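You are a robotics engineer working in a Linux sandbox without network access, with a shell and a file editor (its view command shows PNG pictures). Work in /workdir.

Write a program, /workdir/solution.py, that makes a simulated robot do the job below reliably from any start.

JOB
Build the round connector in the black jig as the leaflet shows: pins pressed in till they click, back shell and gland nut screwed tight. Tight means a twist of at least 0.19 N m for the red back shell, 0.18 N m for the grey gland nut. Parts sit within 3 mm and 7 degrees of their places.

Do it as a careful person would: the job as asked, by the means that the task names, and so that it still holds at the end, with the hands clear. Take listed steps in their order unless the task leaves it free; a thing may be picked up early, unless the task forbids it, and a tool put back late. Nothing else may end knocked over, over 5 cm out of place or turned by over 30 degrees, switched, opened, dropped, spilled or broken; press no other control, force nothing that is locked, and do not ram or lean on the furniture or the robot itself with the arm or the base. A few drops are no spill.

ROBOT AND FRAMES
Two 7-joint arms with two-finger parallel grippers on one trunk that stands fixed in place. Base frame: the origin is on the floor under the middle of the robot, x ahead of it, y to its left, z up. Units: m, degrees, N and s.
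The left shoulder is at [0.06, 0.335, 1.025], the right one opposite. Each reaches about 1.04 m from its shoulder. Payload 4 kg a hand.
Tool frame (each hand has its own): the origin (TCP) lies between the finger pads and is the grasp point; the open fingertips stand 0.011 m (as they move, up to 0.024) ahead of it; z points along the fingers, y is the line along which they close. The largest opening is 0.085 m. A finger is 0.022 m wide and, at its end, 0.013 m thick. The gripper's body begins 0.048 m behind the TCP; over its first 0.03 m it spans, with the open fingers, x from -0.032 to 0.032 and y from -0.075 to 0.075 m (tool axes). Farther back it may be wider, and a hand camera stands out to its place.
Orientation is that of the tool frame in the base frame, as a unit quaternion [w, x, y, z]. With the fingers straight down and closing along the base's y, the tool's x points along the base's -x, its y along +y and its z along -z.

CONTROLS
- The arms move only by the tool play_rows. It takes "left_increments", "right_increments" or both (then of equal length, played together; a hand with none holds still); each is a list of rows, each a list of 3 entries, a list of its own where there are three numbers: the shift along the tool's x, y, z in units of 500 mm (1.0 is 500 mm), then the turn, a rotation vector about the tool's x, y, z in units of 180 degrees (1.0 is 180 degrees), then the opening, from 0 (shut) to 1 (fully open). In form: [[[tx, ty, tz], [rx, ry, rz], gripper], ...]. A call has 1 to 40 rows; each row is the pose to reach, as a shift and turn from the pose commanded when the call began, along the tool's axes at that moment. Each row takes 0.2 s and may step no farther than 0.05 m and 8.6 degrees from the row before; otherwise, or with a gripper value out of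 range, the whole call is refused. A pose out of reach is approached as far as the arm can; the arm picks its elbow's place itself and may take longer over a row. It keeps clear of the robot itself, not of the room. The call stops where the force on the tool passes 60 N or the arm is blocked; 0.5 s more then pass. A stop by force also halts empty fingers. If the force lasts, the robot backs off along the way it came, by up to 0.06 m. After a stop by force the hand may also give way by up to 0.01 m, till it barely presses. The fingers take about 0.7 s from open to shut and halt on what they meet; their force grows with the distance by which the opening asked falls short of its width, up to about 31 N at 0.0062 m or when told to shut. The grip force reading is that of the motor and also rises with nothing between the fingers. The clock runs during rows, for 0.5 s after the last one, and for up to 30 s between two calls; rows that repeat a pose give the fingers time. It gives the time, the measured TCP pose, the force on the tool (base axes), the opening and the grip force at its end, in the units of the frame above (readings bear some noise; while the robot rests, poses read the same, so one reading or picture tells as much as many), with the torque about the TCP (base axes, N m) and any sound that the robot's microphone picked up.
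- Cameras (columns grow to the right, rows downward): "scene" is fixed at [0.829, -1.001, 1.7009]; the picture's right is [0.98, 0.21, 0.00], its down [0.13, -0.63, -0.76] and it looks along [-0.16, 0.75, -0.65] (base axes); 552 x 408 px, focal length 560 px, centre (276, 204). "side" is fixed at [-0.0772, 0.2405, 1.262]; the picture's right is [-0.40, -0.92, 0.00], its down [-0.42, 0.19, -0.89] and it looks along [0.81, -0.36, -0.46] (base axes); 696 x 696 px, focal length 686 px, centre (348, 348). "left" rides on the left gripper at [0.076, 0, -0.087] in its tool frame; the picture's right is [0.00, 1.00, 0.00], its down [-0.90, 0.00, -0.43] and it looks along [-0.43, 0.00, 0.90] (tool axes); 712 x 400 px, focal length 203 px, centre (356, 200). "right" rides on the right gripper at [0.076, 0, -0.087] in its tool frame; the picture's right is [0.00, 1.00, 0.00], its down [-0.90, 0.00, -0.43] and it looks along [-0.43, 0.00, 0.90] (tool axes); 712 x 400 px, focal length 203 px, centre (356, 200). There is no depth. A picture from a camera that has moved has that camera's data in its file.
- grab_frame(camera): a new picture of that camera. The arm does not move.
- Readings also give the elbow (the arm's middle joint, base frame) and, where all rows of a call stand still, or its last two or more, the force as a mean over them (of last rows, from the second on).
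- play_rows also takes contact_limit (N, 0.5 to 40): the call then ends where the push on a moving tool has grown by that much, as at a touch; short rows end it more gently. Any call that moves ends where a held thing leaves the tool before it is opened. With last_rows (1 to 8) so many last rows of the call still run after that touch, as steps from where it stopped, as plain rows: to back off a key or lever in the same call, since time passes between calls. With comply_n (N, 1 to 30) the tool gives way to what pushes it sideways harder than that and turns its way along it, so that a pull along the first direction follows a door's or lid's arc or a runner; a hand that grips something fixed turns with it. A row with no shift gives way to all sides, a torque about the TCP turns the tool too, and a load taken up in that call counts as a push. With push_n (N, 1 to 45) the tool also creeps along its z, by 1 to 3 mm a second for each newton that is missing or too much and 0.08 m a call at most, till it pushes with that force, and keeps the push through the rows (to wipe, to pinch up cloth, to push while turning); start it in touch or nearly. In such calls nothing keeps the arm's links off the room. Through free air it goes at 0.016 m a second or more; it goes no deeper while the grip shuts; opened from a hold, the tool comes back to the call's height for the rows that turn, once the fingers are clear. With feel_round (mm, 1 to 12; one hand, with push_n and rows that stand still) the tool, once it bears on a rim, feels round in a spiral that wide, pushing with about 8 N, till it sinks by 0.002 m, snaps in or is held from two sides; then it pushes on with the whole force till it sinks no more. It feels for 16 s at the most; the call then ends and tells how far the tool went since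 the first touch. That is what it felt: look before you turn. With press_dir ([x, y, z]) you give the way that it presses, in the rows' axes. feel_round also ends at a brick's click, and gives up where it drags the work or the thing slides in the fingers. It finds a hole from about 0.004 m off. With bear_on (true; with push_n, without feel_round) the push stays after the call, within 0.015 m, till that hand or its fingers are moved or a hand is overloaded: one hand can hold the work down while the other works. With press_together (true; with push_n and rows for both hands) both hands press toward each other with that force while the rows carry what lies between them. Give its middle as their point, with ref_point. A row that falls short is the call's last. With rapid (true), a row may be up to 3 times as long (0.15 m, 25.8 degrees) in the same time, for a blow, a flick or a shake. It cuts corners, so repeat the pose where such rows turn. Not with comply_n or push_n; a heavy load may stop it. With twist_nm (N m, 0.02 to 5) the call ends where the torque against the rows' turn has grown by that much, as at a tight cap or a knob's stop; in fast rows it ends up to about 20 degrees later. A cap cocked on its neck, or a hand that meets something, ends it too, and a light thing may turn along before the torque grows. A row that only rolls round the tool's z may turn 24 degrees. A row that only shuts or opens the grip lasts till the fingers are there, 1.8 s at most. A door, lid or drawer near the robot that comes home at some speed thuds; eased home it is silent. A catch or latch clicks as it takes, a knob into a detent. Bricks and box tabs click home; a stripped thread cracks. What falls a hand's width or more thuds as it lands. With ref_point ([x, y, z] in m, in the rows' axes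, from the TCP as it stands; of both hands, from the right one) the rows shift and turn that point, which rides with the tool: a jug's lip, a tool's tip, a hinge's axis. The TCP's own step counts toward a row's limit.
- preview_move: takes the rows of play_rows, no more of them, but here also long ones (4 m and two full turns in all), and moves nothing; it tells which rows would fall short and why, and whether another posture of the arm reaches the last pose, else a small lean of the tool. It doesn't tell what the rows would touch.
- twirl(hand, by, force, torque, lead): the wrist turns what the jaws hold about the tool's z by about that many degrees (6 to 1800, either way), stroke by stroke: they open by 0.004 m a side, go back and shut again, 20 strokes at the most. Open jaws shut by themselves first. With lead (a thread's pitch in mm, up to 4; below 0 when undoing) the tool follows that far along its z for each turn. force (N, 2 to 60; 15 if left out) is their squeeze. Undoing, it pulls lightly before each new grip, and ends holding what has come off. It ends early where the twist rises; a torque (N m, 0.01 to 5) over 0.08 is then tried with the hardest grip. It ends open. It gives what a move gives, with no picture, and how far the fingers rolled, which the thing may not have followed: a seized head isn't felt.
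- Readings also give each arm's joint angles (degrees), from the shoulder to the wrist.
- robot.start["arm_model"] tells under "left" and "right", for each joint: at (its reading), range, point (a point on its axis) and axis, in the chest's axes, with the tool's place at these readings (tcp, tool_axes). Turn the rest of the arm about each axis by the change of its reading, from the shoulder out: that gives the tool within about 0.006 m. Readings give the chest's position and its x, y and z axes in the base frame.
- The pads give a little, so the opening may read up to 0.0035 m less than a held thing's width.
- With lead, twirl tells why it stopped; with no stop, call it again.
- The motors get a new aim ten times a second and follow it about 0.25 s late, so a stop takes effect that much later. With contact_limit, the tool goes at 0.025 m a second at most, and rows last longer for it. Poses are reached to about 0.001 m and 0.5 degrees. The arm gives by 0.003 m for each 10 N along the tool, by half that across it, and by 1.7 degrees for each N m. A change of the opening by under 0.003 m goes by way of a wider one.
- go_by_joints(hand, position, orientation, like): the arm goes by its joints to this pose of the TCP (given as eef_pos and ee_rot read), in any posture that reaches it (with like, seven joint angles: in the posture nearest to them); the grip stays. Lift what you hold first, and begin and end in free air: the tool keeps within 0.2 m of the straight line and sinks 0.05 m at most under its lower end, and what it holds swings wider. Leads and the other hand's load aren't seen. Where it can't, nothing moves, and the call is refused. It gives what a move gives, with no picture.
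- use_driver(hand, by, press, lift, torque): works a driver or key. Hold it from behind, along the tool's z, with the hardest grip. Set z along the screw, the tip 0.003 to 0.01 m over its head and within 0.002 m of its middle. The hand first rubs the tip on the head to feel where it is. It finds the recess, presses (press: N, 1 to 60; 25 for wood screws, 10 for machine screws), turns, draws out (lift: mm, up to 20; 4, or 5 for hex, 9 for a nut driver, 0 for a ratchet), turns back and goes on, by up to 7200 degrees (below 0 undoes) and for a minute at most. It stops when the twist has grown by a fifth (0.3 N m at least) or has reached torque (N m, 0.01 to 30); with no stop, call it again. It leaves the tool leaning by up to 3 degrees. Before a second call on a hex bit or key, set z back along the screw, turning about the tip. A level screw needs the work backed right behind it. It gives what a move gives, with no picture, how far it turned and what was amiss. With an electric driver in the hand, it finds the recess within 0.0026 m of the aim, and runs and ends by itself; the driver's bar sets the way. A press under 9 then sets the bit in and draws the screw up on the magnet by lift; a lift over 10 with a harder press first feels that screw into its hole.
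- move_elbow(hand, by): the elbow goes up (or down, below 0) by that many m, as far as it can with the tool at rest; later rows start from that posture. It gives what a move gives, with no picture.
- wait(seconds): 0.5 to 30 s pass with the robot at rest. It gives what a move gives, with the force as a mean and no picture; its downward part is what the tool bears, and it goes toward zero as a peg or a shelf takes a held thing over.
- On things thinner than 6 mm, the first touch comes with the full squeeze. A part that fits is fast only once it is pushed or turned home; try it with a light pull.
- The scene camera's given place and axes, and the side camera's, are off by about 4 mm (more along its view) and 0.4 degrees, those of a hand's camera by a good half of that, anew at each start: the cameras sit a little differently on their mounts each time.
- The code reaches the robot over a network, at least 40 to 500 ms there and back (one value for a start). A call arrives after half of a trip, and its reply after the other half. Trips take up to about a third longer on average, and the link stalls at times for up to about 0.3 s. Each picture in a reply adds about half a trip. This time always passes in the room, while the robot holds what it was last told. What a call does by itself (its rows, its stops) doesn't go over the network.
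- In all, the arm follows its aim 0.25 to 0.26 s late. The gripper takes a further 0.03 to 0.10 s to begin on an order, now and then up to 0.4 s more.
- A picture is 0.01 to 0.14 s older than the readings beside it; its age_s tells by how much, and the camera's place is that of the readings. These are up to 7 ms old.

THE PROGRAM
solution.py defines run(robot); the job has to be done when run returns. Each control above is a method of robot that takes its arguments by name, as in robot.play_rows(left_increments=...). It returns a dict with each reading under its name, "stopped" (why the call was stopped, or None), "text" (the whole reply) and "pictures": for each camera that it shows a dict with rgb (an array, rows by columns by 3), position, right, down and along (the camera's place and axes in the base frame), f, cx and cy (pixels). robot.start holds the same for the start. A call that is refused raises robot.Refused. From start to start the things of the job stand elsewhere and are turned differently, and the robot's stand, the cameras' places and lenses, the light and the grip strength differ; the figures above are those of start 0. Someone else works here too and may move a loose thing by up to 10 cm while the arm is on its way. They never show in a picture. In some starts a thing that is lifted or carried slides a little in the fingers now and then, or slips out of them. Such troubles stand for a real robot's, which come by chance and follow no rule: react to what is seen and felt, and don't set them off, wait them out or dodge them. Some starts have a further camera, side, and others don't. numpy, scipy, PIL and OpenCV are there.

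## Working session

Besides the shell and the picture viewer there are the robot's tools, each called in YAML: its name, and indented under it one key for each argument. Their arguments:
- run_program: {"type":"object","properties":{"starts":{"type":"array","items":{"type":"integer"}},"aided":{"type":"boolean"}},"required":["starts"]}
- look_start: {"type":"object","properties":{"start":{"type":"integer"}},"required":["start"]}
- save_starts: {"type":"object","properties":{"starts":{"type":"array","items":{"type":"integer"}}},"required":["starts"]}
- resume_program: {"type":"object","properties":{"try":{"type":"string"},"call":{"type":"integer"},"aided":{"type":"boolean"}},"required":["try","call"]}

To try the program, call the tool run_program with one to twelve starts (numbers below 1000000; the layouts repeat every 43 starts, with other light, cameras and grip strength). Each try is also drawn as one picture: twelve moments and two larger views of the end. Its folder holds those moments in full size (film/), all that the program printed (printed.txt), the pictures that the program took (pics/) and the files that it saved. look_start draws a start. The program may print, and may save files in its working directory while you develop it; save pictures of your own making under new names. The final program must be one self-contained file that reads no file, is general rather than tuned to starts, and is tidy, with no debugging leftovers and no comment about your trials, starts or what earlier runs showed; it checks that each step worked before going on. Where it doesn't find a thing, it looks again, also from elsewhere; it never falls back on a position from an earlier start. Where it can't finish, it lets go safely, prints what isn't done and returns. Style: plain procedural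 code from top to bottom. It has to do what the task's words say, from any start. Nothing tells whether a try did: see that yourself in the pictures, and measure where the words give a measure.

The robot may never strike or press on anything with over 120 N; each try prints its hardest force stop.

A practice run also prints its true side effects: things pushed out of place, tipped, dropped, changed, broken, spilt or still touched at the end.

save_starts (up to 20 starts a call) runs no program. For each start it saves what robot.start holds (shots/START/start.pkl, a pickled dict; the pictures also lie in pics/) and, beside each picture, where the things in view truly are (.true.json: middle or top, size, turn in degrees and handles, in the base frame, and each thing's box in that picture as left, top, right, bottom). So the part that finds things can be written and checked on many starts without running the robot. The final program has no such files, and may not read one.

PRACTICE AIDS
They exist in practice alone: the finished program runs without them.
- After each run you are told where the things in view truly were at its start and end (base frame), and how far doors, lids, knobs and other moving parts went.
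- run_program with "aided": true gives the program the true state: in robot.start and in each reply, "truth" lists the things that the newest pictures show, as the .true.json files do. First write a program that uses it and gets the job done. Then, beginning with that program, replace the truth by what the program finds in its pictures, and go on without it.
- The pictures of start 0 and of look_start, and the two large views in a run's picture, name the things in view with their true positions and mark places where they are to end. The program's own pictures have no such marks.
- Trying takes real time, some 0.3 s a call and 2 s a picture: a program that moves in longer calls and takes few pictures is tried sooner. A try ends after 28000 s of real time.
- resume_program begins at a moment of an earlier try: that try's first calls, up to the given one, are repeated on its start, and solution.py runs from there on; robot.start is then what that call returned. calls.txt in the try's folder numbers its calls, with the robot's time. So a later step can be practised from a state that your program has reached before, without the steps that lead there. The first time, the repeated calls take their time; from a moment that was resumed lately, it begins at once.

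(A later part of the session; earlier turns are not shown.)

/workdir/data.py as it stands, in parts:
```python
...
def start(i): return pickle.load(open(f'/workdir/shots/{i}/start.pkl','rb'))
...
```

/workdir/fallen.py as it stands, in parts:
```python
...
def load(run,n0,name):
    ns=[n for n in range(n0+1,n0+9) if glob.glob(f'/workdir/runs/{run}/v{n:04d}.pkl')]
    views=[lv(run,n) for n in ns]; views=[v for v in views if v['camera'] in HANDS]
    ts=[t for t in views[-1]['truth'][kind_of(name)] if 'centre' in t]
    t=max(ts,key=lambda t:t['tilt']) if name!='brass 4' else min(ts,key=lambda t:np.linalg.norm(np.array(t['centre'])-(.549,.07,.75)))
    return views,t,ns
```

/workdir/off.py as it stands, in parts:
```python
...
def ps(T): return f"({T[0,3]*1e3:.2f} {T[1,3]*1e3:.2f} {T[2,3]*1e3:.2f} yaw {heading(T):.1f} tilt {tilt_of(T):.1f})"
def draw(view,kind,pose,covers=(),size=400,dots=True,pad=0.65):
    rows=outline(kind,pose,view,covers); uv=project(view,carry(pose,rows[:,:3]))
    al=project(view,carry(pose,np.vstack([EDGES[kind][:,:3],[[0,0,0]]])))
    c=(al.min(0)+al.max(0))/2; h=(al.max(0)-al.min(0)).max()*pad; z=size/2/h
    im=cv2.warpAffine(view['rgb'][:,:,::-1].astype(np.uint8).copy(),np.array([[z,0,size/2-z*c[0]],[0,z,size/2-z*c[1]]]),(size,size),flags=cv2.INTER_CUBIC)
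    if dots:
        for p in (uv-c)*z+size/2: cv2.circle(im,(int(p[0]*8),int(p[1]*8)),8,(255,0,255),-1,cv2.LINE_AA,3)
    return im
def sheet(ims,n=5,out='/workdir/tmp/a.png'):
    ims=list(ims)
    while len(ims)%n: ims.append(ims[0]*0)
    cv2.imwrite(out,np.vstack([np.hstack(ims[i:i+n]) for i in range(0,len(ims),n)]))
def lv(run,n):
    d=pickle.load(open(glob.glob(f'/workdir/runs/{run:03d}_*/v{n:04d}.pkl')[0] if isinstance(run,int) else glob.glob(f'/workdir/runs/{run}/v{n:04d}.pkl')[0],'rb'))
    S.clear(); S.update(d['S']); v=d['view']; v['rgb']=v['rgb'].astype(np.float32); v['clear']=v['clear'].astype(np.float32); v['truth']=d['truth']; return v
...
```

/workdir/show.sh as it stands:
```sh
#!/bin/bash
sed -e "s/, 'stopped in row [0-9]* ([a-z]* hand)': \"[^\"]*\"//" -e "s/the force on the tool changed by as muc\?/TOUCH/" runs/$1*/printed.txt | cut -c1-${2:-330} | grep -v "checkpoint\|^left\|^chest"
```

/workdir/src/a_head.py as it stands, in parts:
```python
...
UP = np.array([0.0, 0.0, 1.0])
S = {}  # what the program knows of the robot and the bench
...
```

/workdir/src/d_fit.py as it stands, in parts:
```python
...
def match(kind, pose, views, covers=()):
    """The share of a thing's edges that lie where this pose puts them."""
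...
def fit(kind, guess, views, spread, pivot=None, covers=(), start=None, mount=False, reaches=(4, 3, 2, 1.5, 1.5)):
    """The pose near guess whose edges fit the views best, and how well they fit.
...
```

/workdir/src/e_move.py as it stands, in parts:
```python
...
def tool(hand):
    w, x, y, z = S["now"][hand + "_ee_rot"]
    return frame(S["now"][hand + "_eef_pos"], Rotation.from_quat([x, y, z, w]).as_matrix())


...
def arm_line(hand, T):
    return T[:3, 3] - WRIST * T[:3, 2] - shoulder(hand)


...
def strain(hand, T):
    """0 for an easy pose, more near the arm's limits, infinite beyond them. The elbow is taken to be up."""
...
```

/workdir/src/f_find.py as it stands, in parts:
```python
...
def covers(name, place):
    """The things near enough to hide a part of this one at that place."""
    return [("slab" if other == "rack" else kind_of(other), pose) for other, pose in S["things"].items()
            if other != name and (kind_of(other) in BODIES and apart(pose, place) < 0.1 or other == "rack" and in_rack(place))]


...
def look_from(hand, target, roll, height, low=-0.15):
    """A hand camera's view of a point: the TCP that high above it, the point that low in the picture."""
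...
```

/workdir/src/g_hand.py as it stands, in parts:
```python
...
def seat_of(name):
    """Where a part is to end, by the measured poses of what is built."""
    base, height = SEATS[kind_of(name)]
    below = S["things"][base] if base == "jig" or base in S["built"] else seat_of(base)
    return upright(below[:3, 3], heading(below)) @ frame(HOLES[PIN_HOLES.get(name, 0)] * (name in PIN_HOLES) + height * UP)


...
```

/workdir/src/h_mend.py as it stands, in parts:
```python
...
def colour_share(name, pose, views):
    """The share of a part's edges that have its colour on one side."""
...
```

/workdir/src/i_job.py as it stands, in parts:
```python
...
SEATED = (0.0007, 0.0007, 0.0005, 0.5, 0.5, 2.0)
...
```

run_program:
  starts: [0,2,3,5,6,8]
  aided: true

```text
start 0: the program ran to its end; ended at 42 s after 8 calls; force stops 0; side effects: none; picture: runs/022_start0/film.png
truly, at the start (base frame, m): flanged shell middle [0.592, 0.006, 0.759], turned -118.0 degrees; orange insert middle [0.717, -0.161, 0.753], turned -133.0 degrees; white pin spacer middle [0.716, 0.086, 0.746], turned -105.0 degrees; black rubber seal middle [0.602, -0.126, 0.751], turned -102.0 degrees; yellow clamp ring middle [0.865, -0.263, 0.746], turned -90.0 degrees; green earth pin middle [0.485, 0.104, 0.777], turned -16.0 degrees; brass pin middle [0.419, 0.122, 0.778], turned -16.0 degrees; brass pin middle [0.452, 0.113, 0.778], turned -16.0 degrees; brass pin middle [0.518, 0.095, 0.778], turned -16.0 degrees; brass pin middle [0.55, 0.085, 0.778], turned -16.0 degrees; red back shell middle [0.947, -0.182, 0.778], turned -82.0 degrees; grey gland nut middle [0.775, -0.077, 0.753], turned -3.0 degrees; pin rack middle [0.485, 0.104, 0.765], turned -16.0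 degrees
truly, at the end (base frame, m): flanged shell middle [0.592, 0.006, 0.759], turned -118.0 degrees; orange insert middle [0.717, -0.161, 0.753], turned -133.0 degrees; white pin spacer middle [0.716, 0.086, 0.746], turned -105.0 degrees; black rubber seal middle [0.602, -0.126, 0.751], turned -102.0 degrees; yellow clamp ring middle [0.865, -0.263, 0.746], turned -90.0 degrees; green earth pin middle [0.485, 0.104, 0.777], turned -16.0 degrees; brass pin middle [0.419, 0.122, 0.778], turned -16.0 degrees; brass pin middle [0.452, 0.113, 0.778], turned -16.0 degrees; brass pin middle [0.518, 0.095, 0.778], turned -16.0 degrees; brass pin middle [0.55, 0.085, 0.778], turned -16.0 degrees; red back shell middle [0.947, -0.182, 0.778], turned -82.0 degrees; grey gland nut middle [0.775, -0.077, 0.753], turned -3.0 degrees; door middle [0.404, 0.899, 0.999], turned to 0.0 degrees (shut 0.0, open 100.0); door lever middle [0.609, 0.695, 1.021], turned to -0.0 degrees (shut 0.0, open 40.0)
truly, parts that move: door turns from 0 (shut) to 100 (open) degrees: 0 at the start, 0 to 0 on the way, 0 at the end; door lever turns from 0 (shut) to 40 (open) degrees: -0 at the start, -0 to -0 on the way, -0 at the end
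276.3 745.0 y-0.0 t0.0)', 'shell': '(591.3 1.2 745.0 y-0.0 t0.0)', 'nut': '(768.8 -81.3 745.0 y-0.0 t0.0)', 'seal': '(596.3 -126.3 745.0 y-0.0 t0.0)'}
[5 29s] UNWOUND [  8.  29. -31.  66.  14.  88. -10.]
Stopped, as the arm does not reach. Not fitted: shell, insert, earth, brass 1, brass 2, brass 3, brass 4, spacer, back, seal, ring, nut.
[6 35s] MISHAP {'shell': [{'centre': [0.592, 0.006, 0.759], 'yaw': -118.0, 'tilt': 0, 'foot_top_z': [0.74, 0.778]}]}
[6 35s] checkpoint mishap
============================================================================================================================================================================================================================================================================================================================================================================================================================================================================================================================================================================================================================================================================================================================================================================================================================================================================================================================================================================================================================================================================================================================================================================================================================================================================================================================================================================================================================================================================================================================================================================================================================================================================================================================================================================================================================================================================================================================================================================================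==================================================================================== built 0 t 41.7

start 2: the program ran to its end; ended at 699 s after 324 calls; force stops 0; side effects: none; picture: runs/022_start2/film.png
truly, at the start (base frame, m): flanged shell middle [0.673, -0.025, 0.759], turned -69.0 degrees; orange insert middle [0.431, 0.377, 0.753], turned -141.0 degrees; white pin spacer middle [0.839, 0.067, 0.746], turned 40.0 degrees; black rubber seal middle [0.704, 0.141, 0.751], turned -63.0 degrees; yellow clamp ring middle [0.512, 0.13, 0.746], turned 1.0 degrees; green earth pin middle [0.421, 0.219, 0.777], turned -11.0 degrees; brass pin middle [0.354, 0.232, 0.778], turned -11.0 degrees; brass pin middle [0.387, 0.225, 0.778], turned -11.0 degrees; brass pin middle [0.454, 0.212, 0.778], turned -11.0 degrees; brass pin middle [0.487, 0.205, 0.778], turned -11.0 degrees; red back shell middle [0.796, -0.033, 0.778], turned 34.0 degrees; grey gland nut middle [0.898, 0.109, 0.753], turned -96.0 degrees; leaflet middle [0.717, 0.323, 0.873], turned -48.0 degrees; pin rack middle [0.421, 0.219, 0.765], turned -11.0 degrees
truly, at the end (base frame, m): flanged shell middle [0.609, 0.113, 0.763], turned -45.0 degrees; orange insert middle [0.61, 0.112, 0.794], turned -62.0 degrees; white pin spacer middle [0.839, 0.067, 0.746], turned 40.0 degrees; black rubber seal middle [0.704, 0.141, 0.751], turned -63.0 degrees; yellow clamp ring middle [0.512, 0.13, 0.746], turned 1.0 degrees; green earth pin middle [0.621, 0.116, 0.801], turned 21.0 degrees; brass pin middle [0.354, 0.232, 0.778], turned -11.0 degrees; brass pin middle [0.602, 0.099, 0.791], turned -65.0 degrees; brass pin middle [0.594, 0.114, 0.795], turned -33.0 degrees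; brass pin middle [0.606, 0.125, 0.8], turned -47.0 degrees; red back shell middle [0.796, -0.033, 0.778], turned 34.0 degrees; grey gland nut middle [0.898, 0.109, 0.753], turned -96.0 degrees; door lever middle [0.538, 0.837, 1.021], turned to -0.0 degrees (shut 0.0, open 40.0)
truly, parts that move: door lever turns from 0 (shut) to 40 (open) degrees: -0 at the start, -0 to -0 on the way, -0 at the end
d. Not fitted: brass 3, brass 4, spacer, back, seal, ring, nut.
[322 693s] MISHAP {'brass': [{'centre': [0.354, 0.232, 0.778], 'yaw': -11.0, 'tilt': 0, 'foot_top_z': [0.747, 0.81]}, {'centre': [0.602, 0.099, 0.791], 'yaw': -65.0, 'tilt': 19, 'foot_top_z': [0.759, 0.823]}, {'centre': [0.594, 0.114, 0.795], 'yaw': -33.0, 'tilt': 19, 'foot_top_z': [0.763, 0.826]}, {'centre': [0.606, 0.125, 0.8], 'yaw': -47.0, 'tilt': 19, 'foot_top_z': [0.768, 0.832]}]}
[322 693s] checkpoint mishap
==================================================================================================================================================================================================================================================================================================================================================================================================================================================================================================================================================================================================================================================================================================================================================================================================================================================================================================================================================================================================================================================================================================================================================================================================================================================================================================================================================================================================================================================================================================================================================================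============================================================================================================================================================================================================================================================================================================================================================================================================================================================================================================== built 5 t 698.9

start 3: the program ran to its end; ended at 908 s after 396 calls; force stops 0; side effects: none; picture: runs/022_start3/film.png
truly, at the start (base frame, m): flanged shell middle [0.585, -0.111, 0.759], turned 79.0 degrees; orange insert middle [0.33, -0.105, 0.753], turned -5.0 degrees; white pin spacer middle [0.453, -0.569, 0.746], turned -102.0 degrees; black rubber seal middle [0.298, -0.247, 0.751], turned -137.0 degrees; yellow clamp ring middle [0.511, -0.309, 0.746], turned -30.0 degrees; green earth pin middle [0.441, -0.156, 0.777], turned -86.0 degrees; brass pin middle [0.436, -0.089, 0.778], turned -86.0 degrees; brass pin middle [0.439, -0.123, 0.778], turned -86.0 degrees; brass pin middle [0.444, -0.19, 0.778], turned -86.0 degrees; brass pin middle [0.447, -0.224, 0.778], turned -86.0 degrees; red back shell middle [0.496, -0.465, 0.778], turned -74.0 degrees; grey gland nut middle [0.363, -0.48, 0.753], turned -137.0 degrees; leaflet middle [0.688, -0.418, 0.873], turned -93.0 degrees; pin rack middle [0.441, -0.156, 0.765], turned -86.0 degrees; door lever middle [0.872, 0.211, 1.021], turned to -0.0 degrees (shut 0.0, open 40.0)
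truly, at the end (base frame, m): flanged shell middle [0.41, -0.35, 0.763], turned -89.0 degrees; orange insert middle [0.411, -0.35, 0.783], turned -90.0 degrees; white pin spacer middle [0.41, -0.35, 0.802], turned -90.0 degrees; black rubber seal middle [0.41, -0.35, 0.845], turned -135.0 degrees; yellow clamp ring middle [0.41, -0.35, 0.852], turned -27.0 degrees; green earth pin middle [0.424, -0.35, 0.783], turned -29.0 degrees; brass pin middle [0.414, -0.364, 0.785], turned -108.0 degrees; brass pin middle [0.398, -0.359, 0.785], turned -119.0 degrees; brass pin middle [0.398, -0.342, 0.785], turned -112.0 degrees; brass pin middle [0.414, -0.336, 0.785], turned -111.0 degrees; red back shell middle [0.41, -0.35, 0.808], turned -56.0 degrees; grey gland nut middle [0.41, -0.35, 0.849], turned -122.0 degrees
truly, parts that move: door lever turns from 0 (shut) to 40 (open) degrees: -0 at the start, -0 to -0 on the way, -0 at the end
'fingers rolled': '970.0', 'strokes': '6'} [0.6, -0.1, 0.1] w 0.0608
[391 889s] twirl {'stopped': 'the twist at the wrist rose to the torque asked for', 'fingers rolled': '119.0', 'strokes': '3'} [0.2, -0.3, 0.8] w 0.0608
[392 901s] twirl {'stopped': 'the twist at the wrist rose to the torque asked for', 'fingers rolled': '2.0', 'strokes': '2'} [-0.1, 0.7, -0.4] w 0.0604
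[394 903s] seated nut q 0.86 off [0.67 0.16 0.33] ERR [0.2 0.4 0.3] tilt 0 dyaw 0.0
The connector is built.
================================================================================================================================================================================================================================================================================================================================================================================================================================================================================================================================================================================================================================================================================================================================================================================================================================================================================================================================================================================================================================================================================================================================================================================================================================================================================================================================================================================================================================================================================================================================================================================================================================================================================================================================================================================================================================================================================================================================================================================================================================================================================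 built 12 t 907.9

start 5: the program ran to its end; ended at 1304 s after 521 calls; force stops 0; side effects: none; picture: runs/022_start5/film.png
truly, at the start (base frame, m): flanged shell middle [0.486, -0.113, 0.759], turned -128.0 degrees; orange insert middle [0.573, 0.123, 0.753], turned -131.0 degrees; white pin spacer middle [0.894, -0.143, 0.746], turned 96.0 degrees; black rubber seal middle [0.614, -0.25, 0.751], turned 161.0 degrees; yellow clamp ring middle [0.789, -0.137, 0.746], turned 175.0 degrees; green earth pin middle [0.419, 0.08, 0.777], turned -50.0 degrees; brass pin middle [0.375, 0.132, 0.778], turned -50.0 degrees; brass pin middle [0.397, 0.106, 0.778], turned -50.0 degrees; brass pin middle [0.441, 0.054, 0.778], turned -50.0 degrees; brass pin middle [0.463, 0.029, 0.778], turned -50.0 degrees; red back shell middle [0.702, -0.27, 0.778], turned -97.0 degrees; grey gland nut middle [0.705, -0.11, 0.753], turned -157.0 degrees; pin rack middle [0.419, 0.08, 0.765], turned -50.0 degrees; leaflet middle [0.763, 0.14, 0.873], turned -46.0 degrees
truly, at the end (base frame, m): flanged shell middle [0.573, -0.064, 0.763], turned -44.0 degrees; orange insert middle [0.574, -0.062, 0.783], turned -46.0 degrees; white pin spacer middle [0.573, -0.064, 0.802], turned 100.0 degrees; black rubber seal middle [0.572, -0.063, 0.845], turned 177.0 degrees; yellow clamp ring middle [0.573, -0.063, 0.856], turned -173.0 degrees; green earth pin middle [0.583, -0.053, 0.783], turned -99.0 degrees; brass pin middle [0.585, -0.07, 0.785], turned -73.0 degrees; brass pin middle [0.57, -0.078, 0.785], turned -87.0 degrees; brass pin middle [0.558, -0.066, 0.785], turned -60.0 degrees; brass pin middle [0.566, -0.051, 0.785], turned -74.0 degrees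; red back shell middle [0.573, -0.064, 0.808], turned -80.0 degrees; grey gland nut middle [0.694, -0.048, 0.753], turned -156.0 degrees; door lever middle [0.503, 0.66, 1.021], turned to -0.0 degrees (shut 0.0, open 40.0); door middle [0.298, 0.864, 0.999], turned to 0.0 degrees (shut 0.0, open 100.0)
truly, parts that move: door lever turns from 0 (shut) to 40 (open) degrees: -0 at the start, -0 to -0 on the way, -0 at the end; door turns from 0 (shut) to 100 (open) degrees: 0 at the start, 0 to 0 on the way, 0 at the end
e held thing left the tool; the commanded pose is now the measured one
[500 1246s] MISHAP {'nut': [{'centre': [0.694, -0.048, 0.753], 'yaw': -156.0, 'tilt': 0, 'foot_top_z': [0.74, 0.766]}]}
[500 1246s] checkpoint mishap
[517 1292s] UNWOUND [  8.  29. -30.  66.  14.  88. -10.]
Stopped, as the arm does not reach. Not fitted: nut.
[518 1295s] MISHAP {'nut': [{'centre': [0.694, -0.048, 0.753], 'yaw': -156.0, 'tilt': 0, 'foot_top_z': [0.74, 0.766]}]}
[518 1295s] checkpoint mishap
============================================================================================================================================================================================================================================================================================================================================================================================================================================================================================================================================================================================================================================================================================================================================================================================================================================================================================================================================================================================================================================================================================================================================================================================================================================================================================================================================================================================================================================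==================================================================================================================================================================================================================================================================================================================================================================================================================================================================================================================================================================================================================================== built 11 t 1304.1

start 6: the program ran to its end; ended at 897 s after 385 calls; force stops 0; side effects: none; picture: runs/022_start6/film.png
truly, at the start (base frame, m): flanged shell middle [0.459, 0.006, 0.759], turned 139.0 degrees; orange insert middle [0.571, -0.097, 0.753], turned -55.0 degrees; white pin spacer middle [0.63, 0.004, 0.746], turned -151.0 degrees; black rubber seal middle [0.792, -0.012, 0.751], turned 135.0 degrees; yellow clamp ring middle [0.669, 0.164, 0.746], turned -94.0 degrees; green earth pin middle [0.362, 0.192, 0.777], turned -42.0 degrees; brass pin middle [0.312, 0.237, 0.778], turned -42.0 degrees; brass pin middle [0.337, 0.214, 0.778], turned -42.0 degrees; brass pin middle [0.387, 0.169, 0.778], turned -42.0 degrees; brass pin middle [0.413, 0.146, 0.778], turned -42.0 degrees; red back shell middle [0.785, -0.12, 0.778], turned 100.0 degrees; grey gland nut middle [0.653, -0.142, 0.753], turned -85.0 degrees; pin rack middle [0.362, 0.192, 0.765], turned -42.0 degrees; leaflet middle [0.802, 0.256, 0.873], turned -42.0 degrees
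truly, at the end (base frame, m): flanged shell middle [0.573, 0.078, 0.763], turned -44.0 degrees; orange insert middle [0.574, 0.079, 0.783], turned -42.0 degrees; white pin spacer middle [0.573, 0.078, 0.802], turned -114.0 degrees; black rubber seal middle [0.572, 0.077, 0.845], turned 147.0 degrees; yellow clamp ring middle [0.573, 0.078, 0.852], turned -95.0 degrees; green earth pin middle [0.583, 0.089, 0.783], turned -89.0 degrees; brass pin middle [0.586, 0.072, 0.785], turned -23.0 degrees; brass pin middle [0.572, 0.063, 0.785], turned -87.0 degrees; brass pin middle [0.559, 0.075, 0.785], turned -65.0 degrees; brass pin middle [0.566, 0.09, 0.785], turned -58.0 degrees; red back shell middle [0.573, 0.078, 0.808], turned 117.0 degrees; grey gland nut middle [0.573, 0.078, 0.849], turned 122.0 degrees; door lever middle [0.503, 0.801, 1.021], turned to -0.0 degrees (shut 0.0, open 40.0); door middle [0.298, 1.006, 0.999], turned to 0.0 degrees (shut 0.0, open 100.0)
truly, parts that move: door lever turns from 0 (shut) to 40 (open) degrees: -0 at the start, -0 to -0 on the way, -0 at the end; door turns from 0 (shut) to 100 (open) degrees: 0 at the start, 0 to 0 on the way, 0 at the end
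ers rolled': '870.0', 'strokes': '6'} [0.2, 0.4, -0.7] w 0.0602
[380 874s] twirl {'stopped': 'the twist at the wrist rose to the torque asked for', 'fingers rolled': '361.0', 'strokes': '5'} [-0.5, -0.7, -0.2] w 0.06
[381 886s] twirl {'stopped': 'the twist at the wrist rose to the torque asked for', 'fingers rolled': '2.0', 'strokes': '2'} [0.0, 0.2, -0.1] w 0.0597
[383 888s] seated nut q 0.92 off [-0.49 -0.56  0.16] ERR [-0.4 -0.5  0.2] tilt 0 dyaw 0.0
The connector is built.
==============================================================================================================================================================================================================================================================================================================================================================================================================================================================================================================================================================================================================================================================================================================================================================================================================================================================================================================================================================================================================================================================================================================================================================================================================================================================================================================================================================================================================================================================================================================================================================================================================================================================================================================================================================================================================================================================================================================================================================================================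================================================================================== built 12 t 896.4

start 8: the program ran to its end; ended at 877 s after 369 calls; force stops 0; side effects: none; picture: runs/022_start8/film.png
truly, at the start (base frame, m): flanged shell middle [0.294, -0.273, 0.759], turned 18.0 degrees; orange insert middle [0.332, -0.118, 0.753], turned -167.0 degrees; white pin spacer middle [0.274, -0.384, 0.746], turned -161.0 degrees; black rubber seal middle [0.43, -0.527, 0.751], turned 146.0 degrees; yellow clamp ring middle [0.493, -0.441, 0.746], turned 61.0 degrees; green earth pin middle [0.476, -0.163, 0.777], turned -89.0 degrees; brass pin middle [0.475, -0.095, 0.778], turned -89.0 degrees; brass pin middle [0.475, -0.129, 0.778], turned -89.0 degrees; brass pin middle [0.476, -0.197, 0.778], turned -89.0 degrees; brass pin middle [0.477, -0.231, 0.778], turned -89.0 degrees; red back shell middle [0.482, -0.599, 0.778], turned -37.0 degrees; grey gland nut middle [0.308, -0.535, 0.753], turned 160.0 degrees; pin rack middle [0.476, -0.163, 0.765], turned -89.0 degrees; leaflet middle [0.693, -0.268, 0.873], turned -97.0 degrees
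truly, at the end (base frame, m): flanged shell middle [0.41, -0.35, 0.763], turned -89.0 degrees; orange insert middle [0.412, -0.35, 0.783], turned -87.0 degrees; white pin spacer middle [0.411, -0.349, 0.802], turned -159.0 degrees; black rubber seal middle [0.41, -0.349, 0.845], turned 176.0 degrees; yellow clamp ring middle [0.41, -0.35, 0.852], turned 76.0 degrees; green earth pin middle [0.425, -0.349, 0.783], turned -139.0 degrees; brass pin middle [0.415, -0.363, 0.785], turned -115.0 degrees; brass pin middle [0.399, -0.359, 0.785], turned -105.0 degrees; brass pin middle [0.398, -0.342, 0.785], turned -72.0 degrees; brass pin middle [0.414, -0.336, 0.785], turned -99.0 degrees; red back shell middle [0.41, -0.35, 0.808], turned -6.0 degrees; grey gland nut middle [0.41, -0.35, 0.849], turned 173.0 degrees
ers rolled': '940.0', 'strokes': '6'} [-0.6, 0.1, 0.0] w 0.0607
[363 850s] twirl {'stopped': 'the twist at the wrist rose to the torque asked for', 'fingers rolled': '143.0', 'strokes': '3'} [0.0, 0.1, -0.1] w 0.0607
[364 863s] twirl {'stopped': 'the twist at the wrist rose to the torque asked for', 'fingers rolled': '12.0', 'strokes': '2'} [0.7, 0.0, 0.2] w 0.0607
[366 864s] seated nut q 0.96 off [ 1.2  -0.21  0.14] ERR [ 0.4 -0.1  0.2] tilt 0 dyaw 0.0
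The connector is built.
================================================================================================================================================================================================================================================================================================================================================================================================================================================================================================================================================================================================================================================================================================================================================================================================================================================================================================================================================================================================================================================================================================================================================================================================================================================================================================================================================================================================================================================================================================================================================================================================================================================================================================================================================================================================================================================================================================================================================================================================================================================================================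 built 12 t 876.9
```

```bash
cd /workdir; ./show.sh 022_start0 260 | head -5; cat runs/022_start0/calls.txt | cut -c1-200; ./show.sh 022_start2 210 | grep -v "choose\|look_for\|picked\|survey" | head -60
```

```text
[0 0s] survey 0.7450000000000001 {'leaflet': '(811.3 218.7 745.0 y-39.0 t0.0)', 'jig': '(676.3 -33.8 745.0 y-0.0 t0.0)', 'rack': '(478.8 101.2 745.0 y164.0 t0.0)', 'earth': '(478.8 101.2 749.0 y164.0 t0.0)', 'back': '(943.8 -183.8 745.0 y-0.0 t0.0)', 'insert':
[5 29s] UNWOUND [  8.  29. -31.  66.  14.  88. -10.]
Stopped, as the arm does not reach. Not fitted: shell, insert, earth, brass 1, brass 2, brass 3, brass 4, spacer, back, seal, ring, nut.
[6 35s] MISHAP {'shell': [{'centre': [0.592, 0.006, 0.759], 'yaw': -118.0, 'tilt': 0, 'foot_top_z': [0.74, 0.778]}]}
====================================================================================================================================================================================================================================================================
1 15.1 s play_rows
2 18.5 s play_rows
3 20.2 s play_rows
4 21.3 s play_rows
5 29.4 s go_by_joints
6 35.0 s play_rows
7 36.0 s play_rows
8 41.7 s play_rows
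[14 48s] play_rows {'stopped': 'TOUCH z793.9'} [0.1, -0.5, 0.3] w 0.0001
[15 50s] play_rows {'push': "{'push_n': 3} z793.9"} [-0.8, 1.1, 3.5] w 0.0001
[16 51s] calibrated left (608.0 113.1 739.8 y-45.1 t0.0) [-0.33  1.    0.36  2.22  3.29  1.34] 0.89
[18 64s]        ERR [ 0.3 -0.2 -0.2] tilt 0 dyaw -0.0
[23 71s] held shell q 0.63 [-0.19 -0.18 49.02] axis [-0.24  0.04] w 0.0502
[23 71s]        ERR [-0.6 -0.4 -0.4] tilt 0 dyaw -0.2
[25 75s] held shell q 0.72 [ 0.18 -0.11 49.1 ] axis [-0.15  0.04] w 0.0502
[25 75s]        ERR [-0.2  0.2 -0.7] tilt 0 dyaw 0.1
[27 78s] play_rows {'stopped': 'TOUCH z792.4'} [1.2, -0.6, -0.3] w 0.0502
[27 78s] set_in shell [ 0.52 -0.35 -0.47]
[30 80s] seated shell q 0.81 off [ 0.17 -0.37  0.21] ERR [-0.8 -0.3 -0. ] tilt 0 dyaw -0.2
[32 84s]        ERR [ 0.3 -1.2 -0.2] tilt 0 dyaw 0.6
[34 90s]        ERR [ 0.3 -0.8 -0.2] tilt 0 dyaw 0.4
[39 97s] held insert q 0.74 [-0.27 -0.01 37.71] axis [ 0.13 -0.11] w 0.0452
[39 97s]        ERR [-0.6 -0.3  0.3] tilt 0 dyaw 0.3
[41 103s] held insert q 0.71 [ 0.75 -0.33 38.24] axis [ 0.16 -0.14] w 0.0448
[41 103s]        ERR [0.3 0.5 1.2] tilt 1 dyaw -1.4
[43 106s] play_rows {'stopped': 'TOUCH z809.7'} [-0.3, 0.0, 0.6] w 0.0448
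[44 108s] play_rows {'push': "{'push_n': 8} z809.7"} [-2.7, 1.4, 8.1] w 0.0448
[44 108s] set_in insert [ 0.04 -0.21  1.69]
[47 110s] seated insert q 0.84 off [-0.22 -0.53  0.29] ERR [0.2 0.4 0.1] tilt 0 dyaw -1.0
[49 114s]        ERR [-1.4 -0.8 -0.2] tilt 0 dyaw 0.0
[55 122s] held earth q 0.75 [ 0.76 -0.02 78.68] axis [-0.56  0.06] w 0.0108
[55 122s]        ERR [-0.7  0.1  0. ] tilt 0 dyaw -0.0
[57 127s] held earth q 0.73 [ 0.83  0.   78.71] axis [-0.58  0.01] w 0.0108
[57 127s]        ERR [-0.7 -0.  -0.4] tilt 1 dyaw -0.0
[61 132s] set_in earth [ 0.07  0.76 12.82]
[67 139s] play_rows {'stopped': 'TOUCH z839.8', 'heard': 'snap'} [-0.4, 0.3, 0.5] w 0.0001
[68 141s] play_rows {'push': "{'push_n': 8} z839.7"} [-3.4, 1.3, 8.9] w 0.0001
[71 143s] seated earth q 0.63 off [-0.12  0.25  0.01] ERR [-0.1 -0.1 -0.2] tilt 0 dyaw 0.0
[73 147s]        ERR [0.  0.  0.3] tilt 0 dyaw -0.0
[75 152s]        ERR [-0.2  0.6  0.3] tilt 0 dyaw 0.0
[83 161s] held brass 1 q 0.67 [-0.2  -0.12 75.31] axis [ 0.53 -0.05] w 0.0097
[83 161s]        ERR [ 0.1  0.4 -0.1] tilt 0 dyaw 0.0
[85 164s] held brass 1 q 0.69 [-0.23 -0.21 75.39] axis [ 0.61 -0.02] w 0.0097
[85 164s]        ERR [-0.7  0.  -0.6] tilt 1 dyaw -0.0
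[88 169s] set_in brass 1 [-0.83  0.38 13.75]
[92 174s] play_rows {'stopped': 'TOUCH z840.0', 'heard': 'snap'} [0.0, -0.2, 0.0] w 0.0001
[93 175s] play_rows {'push': "{'push_n': 8} z839.7"} [-3.0, 1.1, 9.1] w 0.0001
[96 177s] seated brass 1 q 0.46 off [-0.53  0.09  0.05] ERR [-0.5  0.1 -0.7] tilt 0 dyaw -0.0
[98 181s]        ERR [-0.4  0.3  0.3] tilt 0 dyaw -0.0
[100 185s]        ERR [-0.5 -0.   0.3] tilt 0 dyaw -0.0
[110 196s] held brass 2 q 0.85 [-0.57 -0.25 74.94] axis [0.13 0.24] w 0.0094
[110 196s]        ERR [-0.6  0.3 -0. ] tilt 0 dyaw 0.0
[112 200s] held brass 2 q 0.83 [-0.67 -0.21 75.  ] axis [0.23 0.2 ] w 0.0094
[112 200s]        ERR [-1.1 -0.6 -0.4] tilt 0 dyaw -0.0
[118 208s] set_in brass 2 [-0.37 -0.13 13.93]
[122 213s] play_rows {'stopped': 'TOUCH z839.9', 'heard': 'snap'} [0.9, 0.2, 1.4] w 0.0
[123 214s] play_rows {'push': "{'push_n': 8} z839.7"} [-2.9, 0.9, 7.9] w 0.0
[126 216s] seated brass 2 q 0.6 off [ 0.15 -0.07 -0.09] ERR [-0.2  0.6 -0.8] tilt 0 dyaw 0.0
[128 220s]        ERR [-0.1  0.4  0.3] tilt 0 dyaw 0.0
[130 225s]        ERR [0.2 0.9 0.3] tilt 0 dyaw -0.0
[137 233s] held brass 3 q 0.66 [ 0.1   0.01 75.72] axis [ 0.52 -0.17] w 0.0096
[137 233s]        ERR [-0.2 -0.1 -0.3] tilt 0 dyaw 0.0
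[139 239s] held brass 3 q 0.69 [-0.29  0.32 75.78] axis [ 0.89 -0.32] w 0.0096
[139 239s]        ERR [ 0.   0.9 -0.6] tilt 0 dyaw 0.0
[141 242s] set_in brass 3 [ 0.24  0.02 12.96]
[145 248s] play_rows {'stopped': 'TOUCH z839.8', 'heard': 'snap'} [0.4, 0.6, 0.2] w 0.0
[146 249s] play_rows {'push': "{'push_n': 8} z839.6"} [-1.4, 0.6, 7.6] w 0.0
Trying again: the brass 3 does not sit right
```

```bash
cd /workdir; ./show.sh 022_start2 230 | sed -n '/does not sit right/,$p' | head -40 | cut -c1-230; ./show.sh 022_start5 200 | sed -n '/seated seal/,$p' | grep -v "choose\|picked\|===" | head -50; python - <<'E'
import pickle
from off import *
st=pickle.load(open('runs/022_start0/state_0006_mishap.pkl','rb')); print(st['builder'],st['now']['left_joint angles'],st['now']['right_joint angles'],st['now']['left_eef_pos'],st['now']['right_eef_pos'],st['now']['text'][:600])
st=pickle.load(open('runs/022_start5/state_0518_mishap.pkl','rb')); print(st['builder'],st['busy'],st['now']['left_joint angles'],st['now']['right_joint angles'],st['now']['left_eef_pos'],st['now']['right_eef_pos'],st['now']['text'][:600])
E
```

```text
Trying again: the brass 3 does not sit right
[157 267s] MISHAP {'brass': [{'centre': [0.354, 0.232, 0.778], 'yaw': -11.0, 'tilt': 0, 'foot_top_z': [0.747, 0.81]}, {'centre': [0.606, 0.098, 0.785], 'yaw': -46.0, 'tilt': 0, 'foot_top_z': [0.753, 0.816]}, {'centre': [0.594, 0.1
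[166 284s] fallen brass 3 (600.3 95.0 753.5 y-164.7 t6.0) q 0.46 colour 0.75 ERR [-2.8 -1.6 -0.2] tilt 0 dyaw -0.0
[166 284s] FOUND brass 3 (600.3 95.0 753.5 y-164.7 t6.0) ERR [-2.8 -1.6 -0.2] tilt 0 dyaw -0.0
[166 284s] choose brass 3 left (604.0 101.1 830.7 y105.0 t164.0) False
[173 308s] picked brass 3 [-16.73   6.15  75.81] axis [14.82 -5.97]
[174 308s] held brass 3 q 0.27 [-11.76   5.68  71.61] axis [11.25 -6.02] w 0.0095
[174 308s]        ERR [-2.1 -4.   5.3] tilt 1 dyaw -0.0
[176 310s] held brass 3 q 0.22 [-11.64   5.62  71.68] axis [11.08 -5.91] w 0.0095
[176 310s]        ERR [-2.9 -3.7  4.7] tilt 8 dyaw 0.0
[182 317s] play_rows {'stopped': 'TOUCH z858.3', 'heard': 'pop'} [-0.3, 0.1, -2.0] w 0.0095
[183 319s] play_rows {'push': "{'push_n': 8} z843.0"} [0.0, -1.1, 4.1] w 0.0095
[183 319s] set_in brass 3 [ 0.66 -2.23 17.49]
[189 326s] play_rows {'stopped': 'TOUCH z846.6'} [-0.2, 0.7, 0.0] w 0.01
[190 327s] play_rows {'push': "{'push_n': 8} z846.3"} [-2.2, 1.6, 7.7] w 0.01
[195 332s] play_rows {'stopped': 'TOUCH z846.3'} [-0.3, -0.3, -0.6] w 0.01
[196 334s] play_rows {'push': "{'push_n': 16} z846.0"} [-4.5, 0.9, 15.2] w 0.0096
[202 339s] play_rows {'stopped': 'TOUCH z844.7'} [-1.1, -0.6, 0.3] w 0.0096
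[203 341s] play_rows {'push': "{'push_n': 25} z840.7"} [-11.4, 0.6, 20.3] w 0.0102
Trying again: the brass 3 does not sit right
[214 359s] MISHAP {'brass': [{'centre': [0.354, 0.232, 0.778], 'yaw': -11.0, 'tilt': 0, 'foot_top_z': [0.747, 0.81]}, {'centre': [0.602, 0.099, 0.791], 'yaw': -65.0, 'tilt': 19, 'foot_top_z': [0.759, 0.823]}, {'centre': [0.594, 0.
[223 375s] fallen brass 3 (618.2 98.0 804.0 y-163.5 t141.5) q 0.41 colour 0.31 ERR [ -2.3  -7.5 -11.7] tilt 19 dyaw 0.0
[239 423s] fallen brass 3 (560.5 112.0 813.7 y150.0 t177.1) q 0.49 colour 0.54 ERR [-34.9  -1.2 -12.8] tilt 19 dyaw 0.0
[239 423s] FOUND brass 3 (560.5 112.0 813.7 y150.0 t177.1) ERR [-34.9  -1.2 -12.8] tilt 19 dyaw 0.0
[239 423s] pick_fallen brass 3 False []
[243 450s] play_rows {'stopped': 'TOUCH z794.5'} [-0.6, -0.3, 0.9] w 0.0238
Trying again: the fingers met something beside the brass 3
[243 450s] MISHAP {'brass': [{'centre': [0.354, 0.232, 0.778], 'yaw': -11.0, 'tilt': 0, 'foot_top_z': [0.747, 0.81]}, {'centre': [0.602, 0.099, 0.791], 'yaw': -65.0, 'tilt': 19, 'foot_top_z': [0.759, 0.823]}, {'centre': [0.594, 0.
[260 487s] fallen brass 3 (558.5 137.1 805.0 y-89.9 t145.2) q 0.33 colour 0.40 ERR [-35.5   5.1 -15.9] tilt 19 dyaw 0.0
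[276 544s] fallen brass 3 (560.3 112.0 813.8 y150.0 t177.0) q 0.44 colour 0.51 ERR [-35.1  -1.1 -12.7] tilt 19 dyaw 0.0
[276 544s] FOUND brass 3 (560.3 112.0 813.8 y150.0 t177.0) ERR [-35.1  -1.1 -12.7] tilt 19 dyaw 0.0
[276 544s] pick_fallen brass 3 False []
[282 572s] play_rows {'stopped': 'TOUCH z794.4'} [-0.9, -0.5, 0.1] w 0.0239
Trying again: the fingers met something beside the brass 3
[282 572s] MISHAP {'brass': [{'centre': [0.354, 0.232, 0.778], 'yaw': -11.0, 'tilt': 0, 'foot_top_z': [0.747, 0.81]}, {'centre': [0.602, 0.099, 0.791], 'yaw': -65.0, 'tilt': 19, 'foot_top_z': [0.759, 0.823]}, {'centre': [0.594, 0.
[299 609s] fallen brass 3 (560.6 112.0 813.8 y180.0 t176.9) q 0.44 colour 0.54 ERR [-34.9  -1.1 -12.6] tilt 19 dyaw -0.0
[299 609s] FOUND brass 3 (560.6 112.0 813.8 y180.0 t176.9) ERR [-34.9  -1.1 -12.6] tilt 19 dyaw -0.0
[299 609s] pick_fallen brass 3 False []
[304 635s] play_rows {'stopped': 'TOUCH z794.5'} [-0.9, -0.3, 1.2] w 0.0243
Trying again: the fingers met something beside the brass 3
[448 1153s] seated seal q 0.81 off [-0.37  0.02  0.12] ERR [-0.7 -0.7 -0.1] tilt 0 dyaw 0.0
[450 1158s] look_for ring True (788.3 -137.3 739.8 y-0.0 t0.0) q 0.82
[450 1158s]        ERR [-0.7 -0.3 -0.2] tilt 0 dyaw -0.0
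[458 1170s] held ring q 0.82 [-2.49  0.15 27.73] axis [10.16 -0.13] w 0.0293
[458 1170s]        ERR [-0.  -0.3 -0.3] tilt 0 dyaw -0.0
[461 1182s] play_rows {'stopped': 'TOUCH z767.4'} [-0.7, -0.6, 0.3] w 0.0293
[463 1185s] set_down ring (666.3 -206.3 739.8 y-0.0 t0.0) lean 10
[465 1188s] look_for ring True (666.5 -205.7 739.8 y0.0 t0.0) q 0.89
[465 1188s]        ERR [-0.5 -0.7 -0.2] tilt 0 dyaw 0.0
[475 1202s] held ring q 0.82 [-0.69  0.11 25.69] axis [0.42 0.01] w 0.0293
[475 1202s]        ERR [-0.7  0.5 -0.5] tilt 0 dyaw -0.0
[477 1209s] held ring q 0.79 [-0.77  0.13 25.71] axis [0.54 0.01] w 0.0293
[477 1209s]        ERR [-0.2 -0.8 -0.3] tilt 0 dyaw -0.0
[483 1218s] play_rows {'stopped': 'TOUCH z881.2'} [-0.8, 0.5, 0.6] w 0.0293
[484 1220s] play_rows {'push': "{'push_n': 8} z875.3"} [-0.3, -0.9, 3.6] w 0.0293
[484 1220s] set_in ring [-0.1   0.18  3.82]
[487 1223s] seated ring q 0.52 off [ 0.16  0.17 -0.04] ERR [-0.2 -0.5 -4.3] tilt 11 dyaw 0.0
[489 1228s] look_for nut True (704.5 -110.2 739.8 y0.0 t0.0) q 0.95
[489 1228s]        ERR [-0.5 -0.2  0. ] tilt 0 dyaw 0.0
[499 1243s] held nut q 0.9 [-0.31  0.12 28.81] axis [0.34 0.28] w 0.0407
[499 1243s]        ERR [-0.6  0.1 -0.2] tilt 0 dyaw -0.0
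[500 1246s] play_rows {'stopped': 'stopped in row 9 (right hand): the held thing left the tool; the commanded pose is now the measured one'} [0.7, 0.4, 1.7] w 0.0
Trying again: the arm was stopped on its way: stopped in row 9 (right hand): the held thing left the tool; the commanded pose is now the measured one
[500 1246s] MISHAP {'nut': [{'centre': [0.694, -0.048, 0.753], 'yaw': -156.0, 'tilt': 0, 'foot_top_z': [0.74, 0.766]}]}
[517 1292s] UNWOUND [  8.  29. -30.  66.  14.  88. -10.]
Stopped, as the arm does not reach. Not fitted: nut.
[518 1295s] MISHAP {'nut': [{'centre': [0.694, -0.048, 0.753], 'yaw': -156.0, 'tilt': 0, 'foot_top_z': [0.74, 0.766]}]}
right [-48.3, 3.8, 3.0, 101.3, -0.4, 74.8, 133.3] [24.6, 68.9, -41.4, 1.1, 41.1, 110.2, 132.7] [0.2706, 0.5869, 1.0532] [0.6816, -0.043, 0.984] time_s: 35.0
left_eef_pos: [0.2706, 0.5869, 1.0532]
left_ee_rot: [-0.001, 0.755, -0.655, 0.002]
left_contact_force: [-0.1, 0.5, 0.0]
left_wrist_torque: [-0.01, 0.0, -0.03]
left_width: 0.085
left_grasp_force: 0.0
left_joint angles: [-48.3, 3.8, 3.0, 101.3, -0.4, 74.8, 133.3]
left_elbow: [0.0713, 0.3547, 1.4449]
right_eef_pos: [0.6816, -0.043, 0.984]
right_ee_rot: [0.0, 0.19, 0.982, 0.001]
right_contact_force: [0.3, -0.2, 0.0]
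right_wrist_torque: [0.01, 0.01, 0.0]
right_width: 0.0852
right_grasp_force: 0.1
right_joint angles: [24.6, 68.9, -41.4, 1.1, 41.1, 110.2, 132.7]
right_elbow: [0.4162, -0.
right right [-41.7, 3.8, 10.1, 101.2, -0.6, 75.0, 134.0] [24.9, 69.9, -24.4, 2.6, 24.1, 107.4, 9.9] [0.2705, 0.5884, 1.0541] [0.687, -0.032, 0.9604] time_s: 1295.4
left_eef_pos: [0.2705, 0.5884, 1.0541]
left_ee_rot: [0.0, 0.754, -0.657, -0.001]
left_contact_force: [-0.1, -0.1, 0.9]
left_wrist_torque: [0.01, 0.02, 0.01]
left_width: 0.0853
left_grasp_force: 0.1
left_joint angles: [-41.7, 3.8, 10.1, 101.2, -0.6, 75.0, 134.0]
left_elbow: [0.0766, 0.3504, 1.4446]
right_eef_pos: [0.687, -0.032, 0.9604]
right_ee_rot: [0.0, 0.951, 0.308, 0.003]
right_contact_force: [-0.5, 0.3, -0.6]
right_wrist_torque: [0.01, 0.06, 0.01]
right_width: 0.0851
right_grasp_force: 0.1
right_joint angles: [24.9, 69.9, -24.4, 2.6, 24.1, 107.4, 9.9]
right_elbow: [0.4218, 
```

```bash
cd /workdir; cat > t.py <<'E'
from off import *
import os
ims=[]
ns=[n for n in range(147,158) if os.path.exists(f'runs/022_start2/v{n:04d}.pkl')]
views=[lv('022_start2',n) for n in ns]; name='brass 3'; seat=seat_of(name); spread=SEATED[:5]+(0.01,)
for vs in ([views[0]],views[1:]):
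    pose,q=fit('brass',seat,vs,spread,covers=covers(name,seat),reaches=(3,2,1.5,1.5)); print(ps(pose),ps(seat),q,colour_share(name,pose,vs),[round(match('brass',pose,[v],covers(name,seat)),2) for v in vs])
    ims+=[draw(v,'brass',pose,covers(name,seat),240,pad=0.6) for v in vs]
v=lv('022_start5',487); seat=seat_of('ring'); ims.append(draw(v,'ring',seat,covers('ring',seat),240,pad=0.8))
v=lv('022_start5',448); seat=seat_of('seal'); ims.append(draw(v,'seal',seat,covers('seal',seat),240,pad=0.8))
sheet(ims,4)
st=pickle.load(open('runs/022_start0/state_0006_mishap.pkl','rb')); S.clear(); S.update(st)
def travel(hand,T): print(ps(T),np.linalg.norm(arm_line(hand,T)),strain(hand,T),'now',ps(tool(hand)),np.linalg.norm(arm_line(hand,tool(hand))))
snap=lambda h:0
for r in (120,-120): look_from('right',S['things']['jig'][:3,3]+.03*UP,r,.11)
E
python t.py
```

```text
(606.30 97.98 752.83 yaw -44.0 tilt 0.2) (605.97 97.80 752.76 yaw -44.0 tilt 0.0) 0.3010772671550331 0.7024624 [np.float64(0.3)]
(605.52 98.18 752.86 yaw -44.0 tilt 0.1) (605.97 97.80 752.76 yaw -44.0 tilt 0.0) 0.2714838661446371 0.65530425 [np.float64(0.21), np.float64(0.58), np.float64(0.17), np.float64(0.54)]Traceback (most recent call last):
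  File "/workdir/src/e_move.py", line 6, in ask
    reply = getattr(S["robot"], control)(**arguments)
                    ~^^^^^^^^^
KeyError: 'robot'

During handling of the above exception, another exception occurred:

Traceback (most recent call last):
  File "/workdir/t.py", line 15, in <module>
    for r in (120,-120): look_from('right',S['things']['jig'][:3,3]+.03*UP,r,.11)
                         ~~~~~~~~~^^^^^^^^^^^^^^^^^^^^^^^^^^^^^^^^^^^^^^^^^^^^^^^
  File "/workdir/src/f_find.py", line 60, in look_from
    travel(hand, next((T for T in poses if room_at(hand, T) > 0.025), poses[-1]))
    ~~~~~~^^^^^^^^^^^^^^^^^^^^^^^^^^^^^^^^^^^^^^^^^^^^^^^^^^^^^^^^^^^^^^^^^^^^^^^
  File "/workdir/src/e_move.py", line 253, in travel
    stopped = glide(hand, route(hand, goal), stride=pace() + 0.004, rest=rest)
  File "/workdir/src/e_move.py", line 52, in glide
    stopped = ask("play_rows", **{hand + "_increments": rows}, **options)["stopped"]
              ~~~^^^^^^^^^^^^^^^^^^^^^^^^^^^^^^^^^^^^^^^^^^^^^^^^^^^^^^^^
  File "/workdir/src/e_move.py", line 7, in ask
    except S["robot"].Refused as refusal:
           ~^^^^^^^^^
KeyError: 'robot'
```

View /workdir/tmp/a.png

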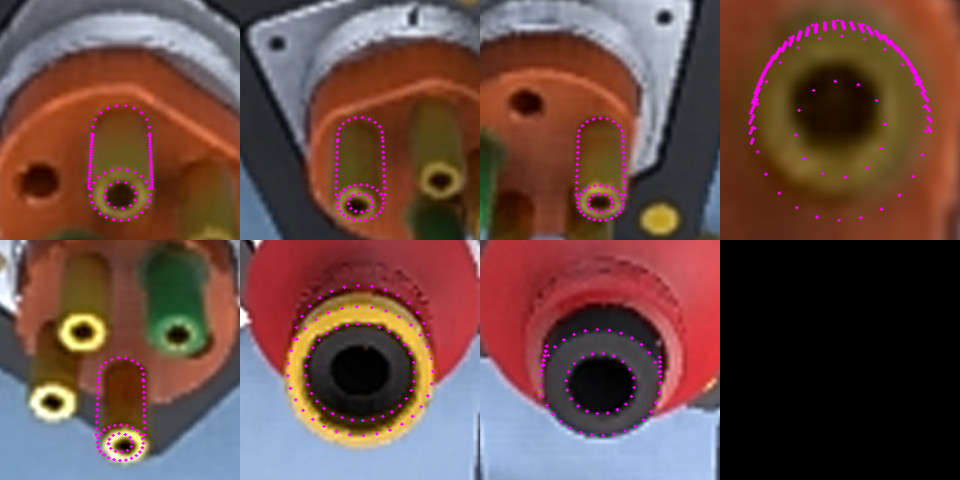

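```bash
cd /workdir; cat > t.py <<'E'
exec(open('off.py').read())
st=pickle.load(open('runs/022_start0/state_0006_mishap.pkl','rb')); S.clear(); S.update(st)
def travel(hand,T): print(ps(T),np.linalg.norm(arm_line(hand,T)),strain(hand,T),'now',ps(tool(hand)),np.linalg.norm(arm_line(hand,tool(hand))))
snap=lambda h:0
for r in (120,-120): look_from('right',S['things']['jig'][:3,3]+.03*UP,r,.11)
print(S['now']['text'][600:])
import json
m=pickle.load(open('shots/0/start.pkl','rb'))['arm_model']['right']; print(m)
E
python t.py
```

```text
(690.75 -39.60 885.00 yaw -22.0 tilt 180.0) 0.7167925106201828 0.6026953050868223 now (681.60 -43.00 984.00 yaw -21.9 tilt 179.9) 0.7370432786649196
(674.06 -18.27 885.00 yaw 98.0 tilt 180.0) 0.7113835904384641 0.45236164881329 now (681.60 -43.00 984.00 yaw -21.9 tilt 179.9) 0.7370432786649196
1728, 1.1846]
right hand out of reach, approached as far as the arm can: row 20 (row 20: joint 4 at its end (1 is at the shoulder); short by 0.009 m and 0.0 degrees)
right joints allow a turn about the tool's z of: [300.0, -40.0]
chest position: [-0.0, 0.0002, 1.0248]
chest axes: [[1.0, 0.0, 0.0], [0.0, 1.0, 0.0], [0.0, 0.0, 1.0]]
{'at': [-16.84, 18.32, -54.8, 83.47, 14.92, 85.78, 142.34], 'range': [[-175.0, 175.0], [-126.0, 126.0], [-175.0, 175.0], [2.0, 145.0], [-175.0, 175.0], [-117.0, 117.0], [-175.0, 175.0]], 'point': [[0.06, -0.33, -0.1284], [0.0584, -0.3351, 0.0], [0.1199, -0.3604, 0.1997], [0.1795, -0.3746, 0.4011], [0.3405, -0.2427, 0.3877], [0.424, -0.1781, 0.38], [0.4241, -0.1777, 0.2126]], 'axis': [[0.0, 0.0, 1.0], [0.2898, 0.9571, 0.0], [-0.3009, 0.0911, -0.9493], [-0.5754, 0.7765, 0.2569], [-0.7898, -0.6091, 0.0721], [-0.6107, 0.7919, 0.0001], [-0.0012, -0.0011, 1.0]], 'slides': [False, False, False, False, False, False, False], 'tcp':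 [0.4243, -0.1776, 0.0705], 'tool_axes': [[-1.0, 0.0004, -0.0012], [0.0004, 1.0, 0.0011], [0.0012, 0.0011, -1.0]]}
```

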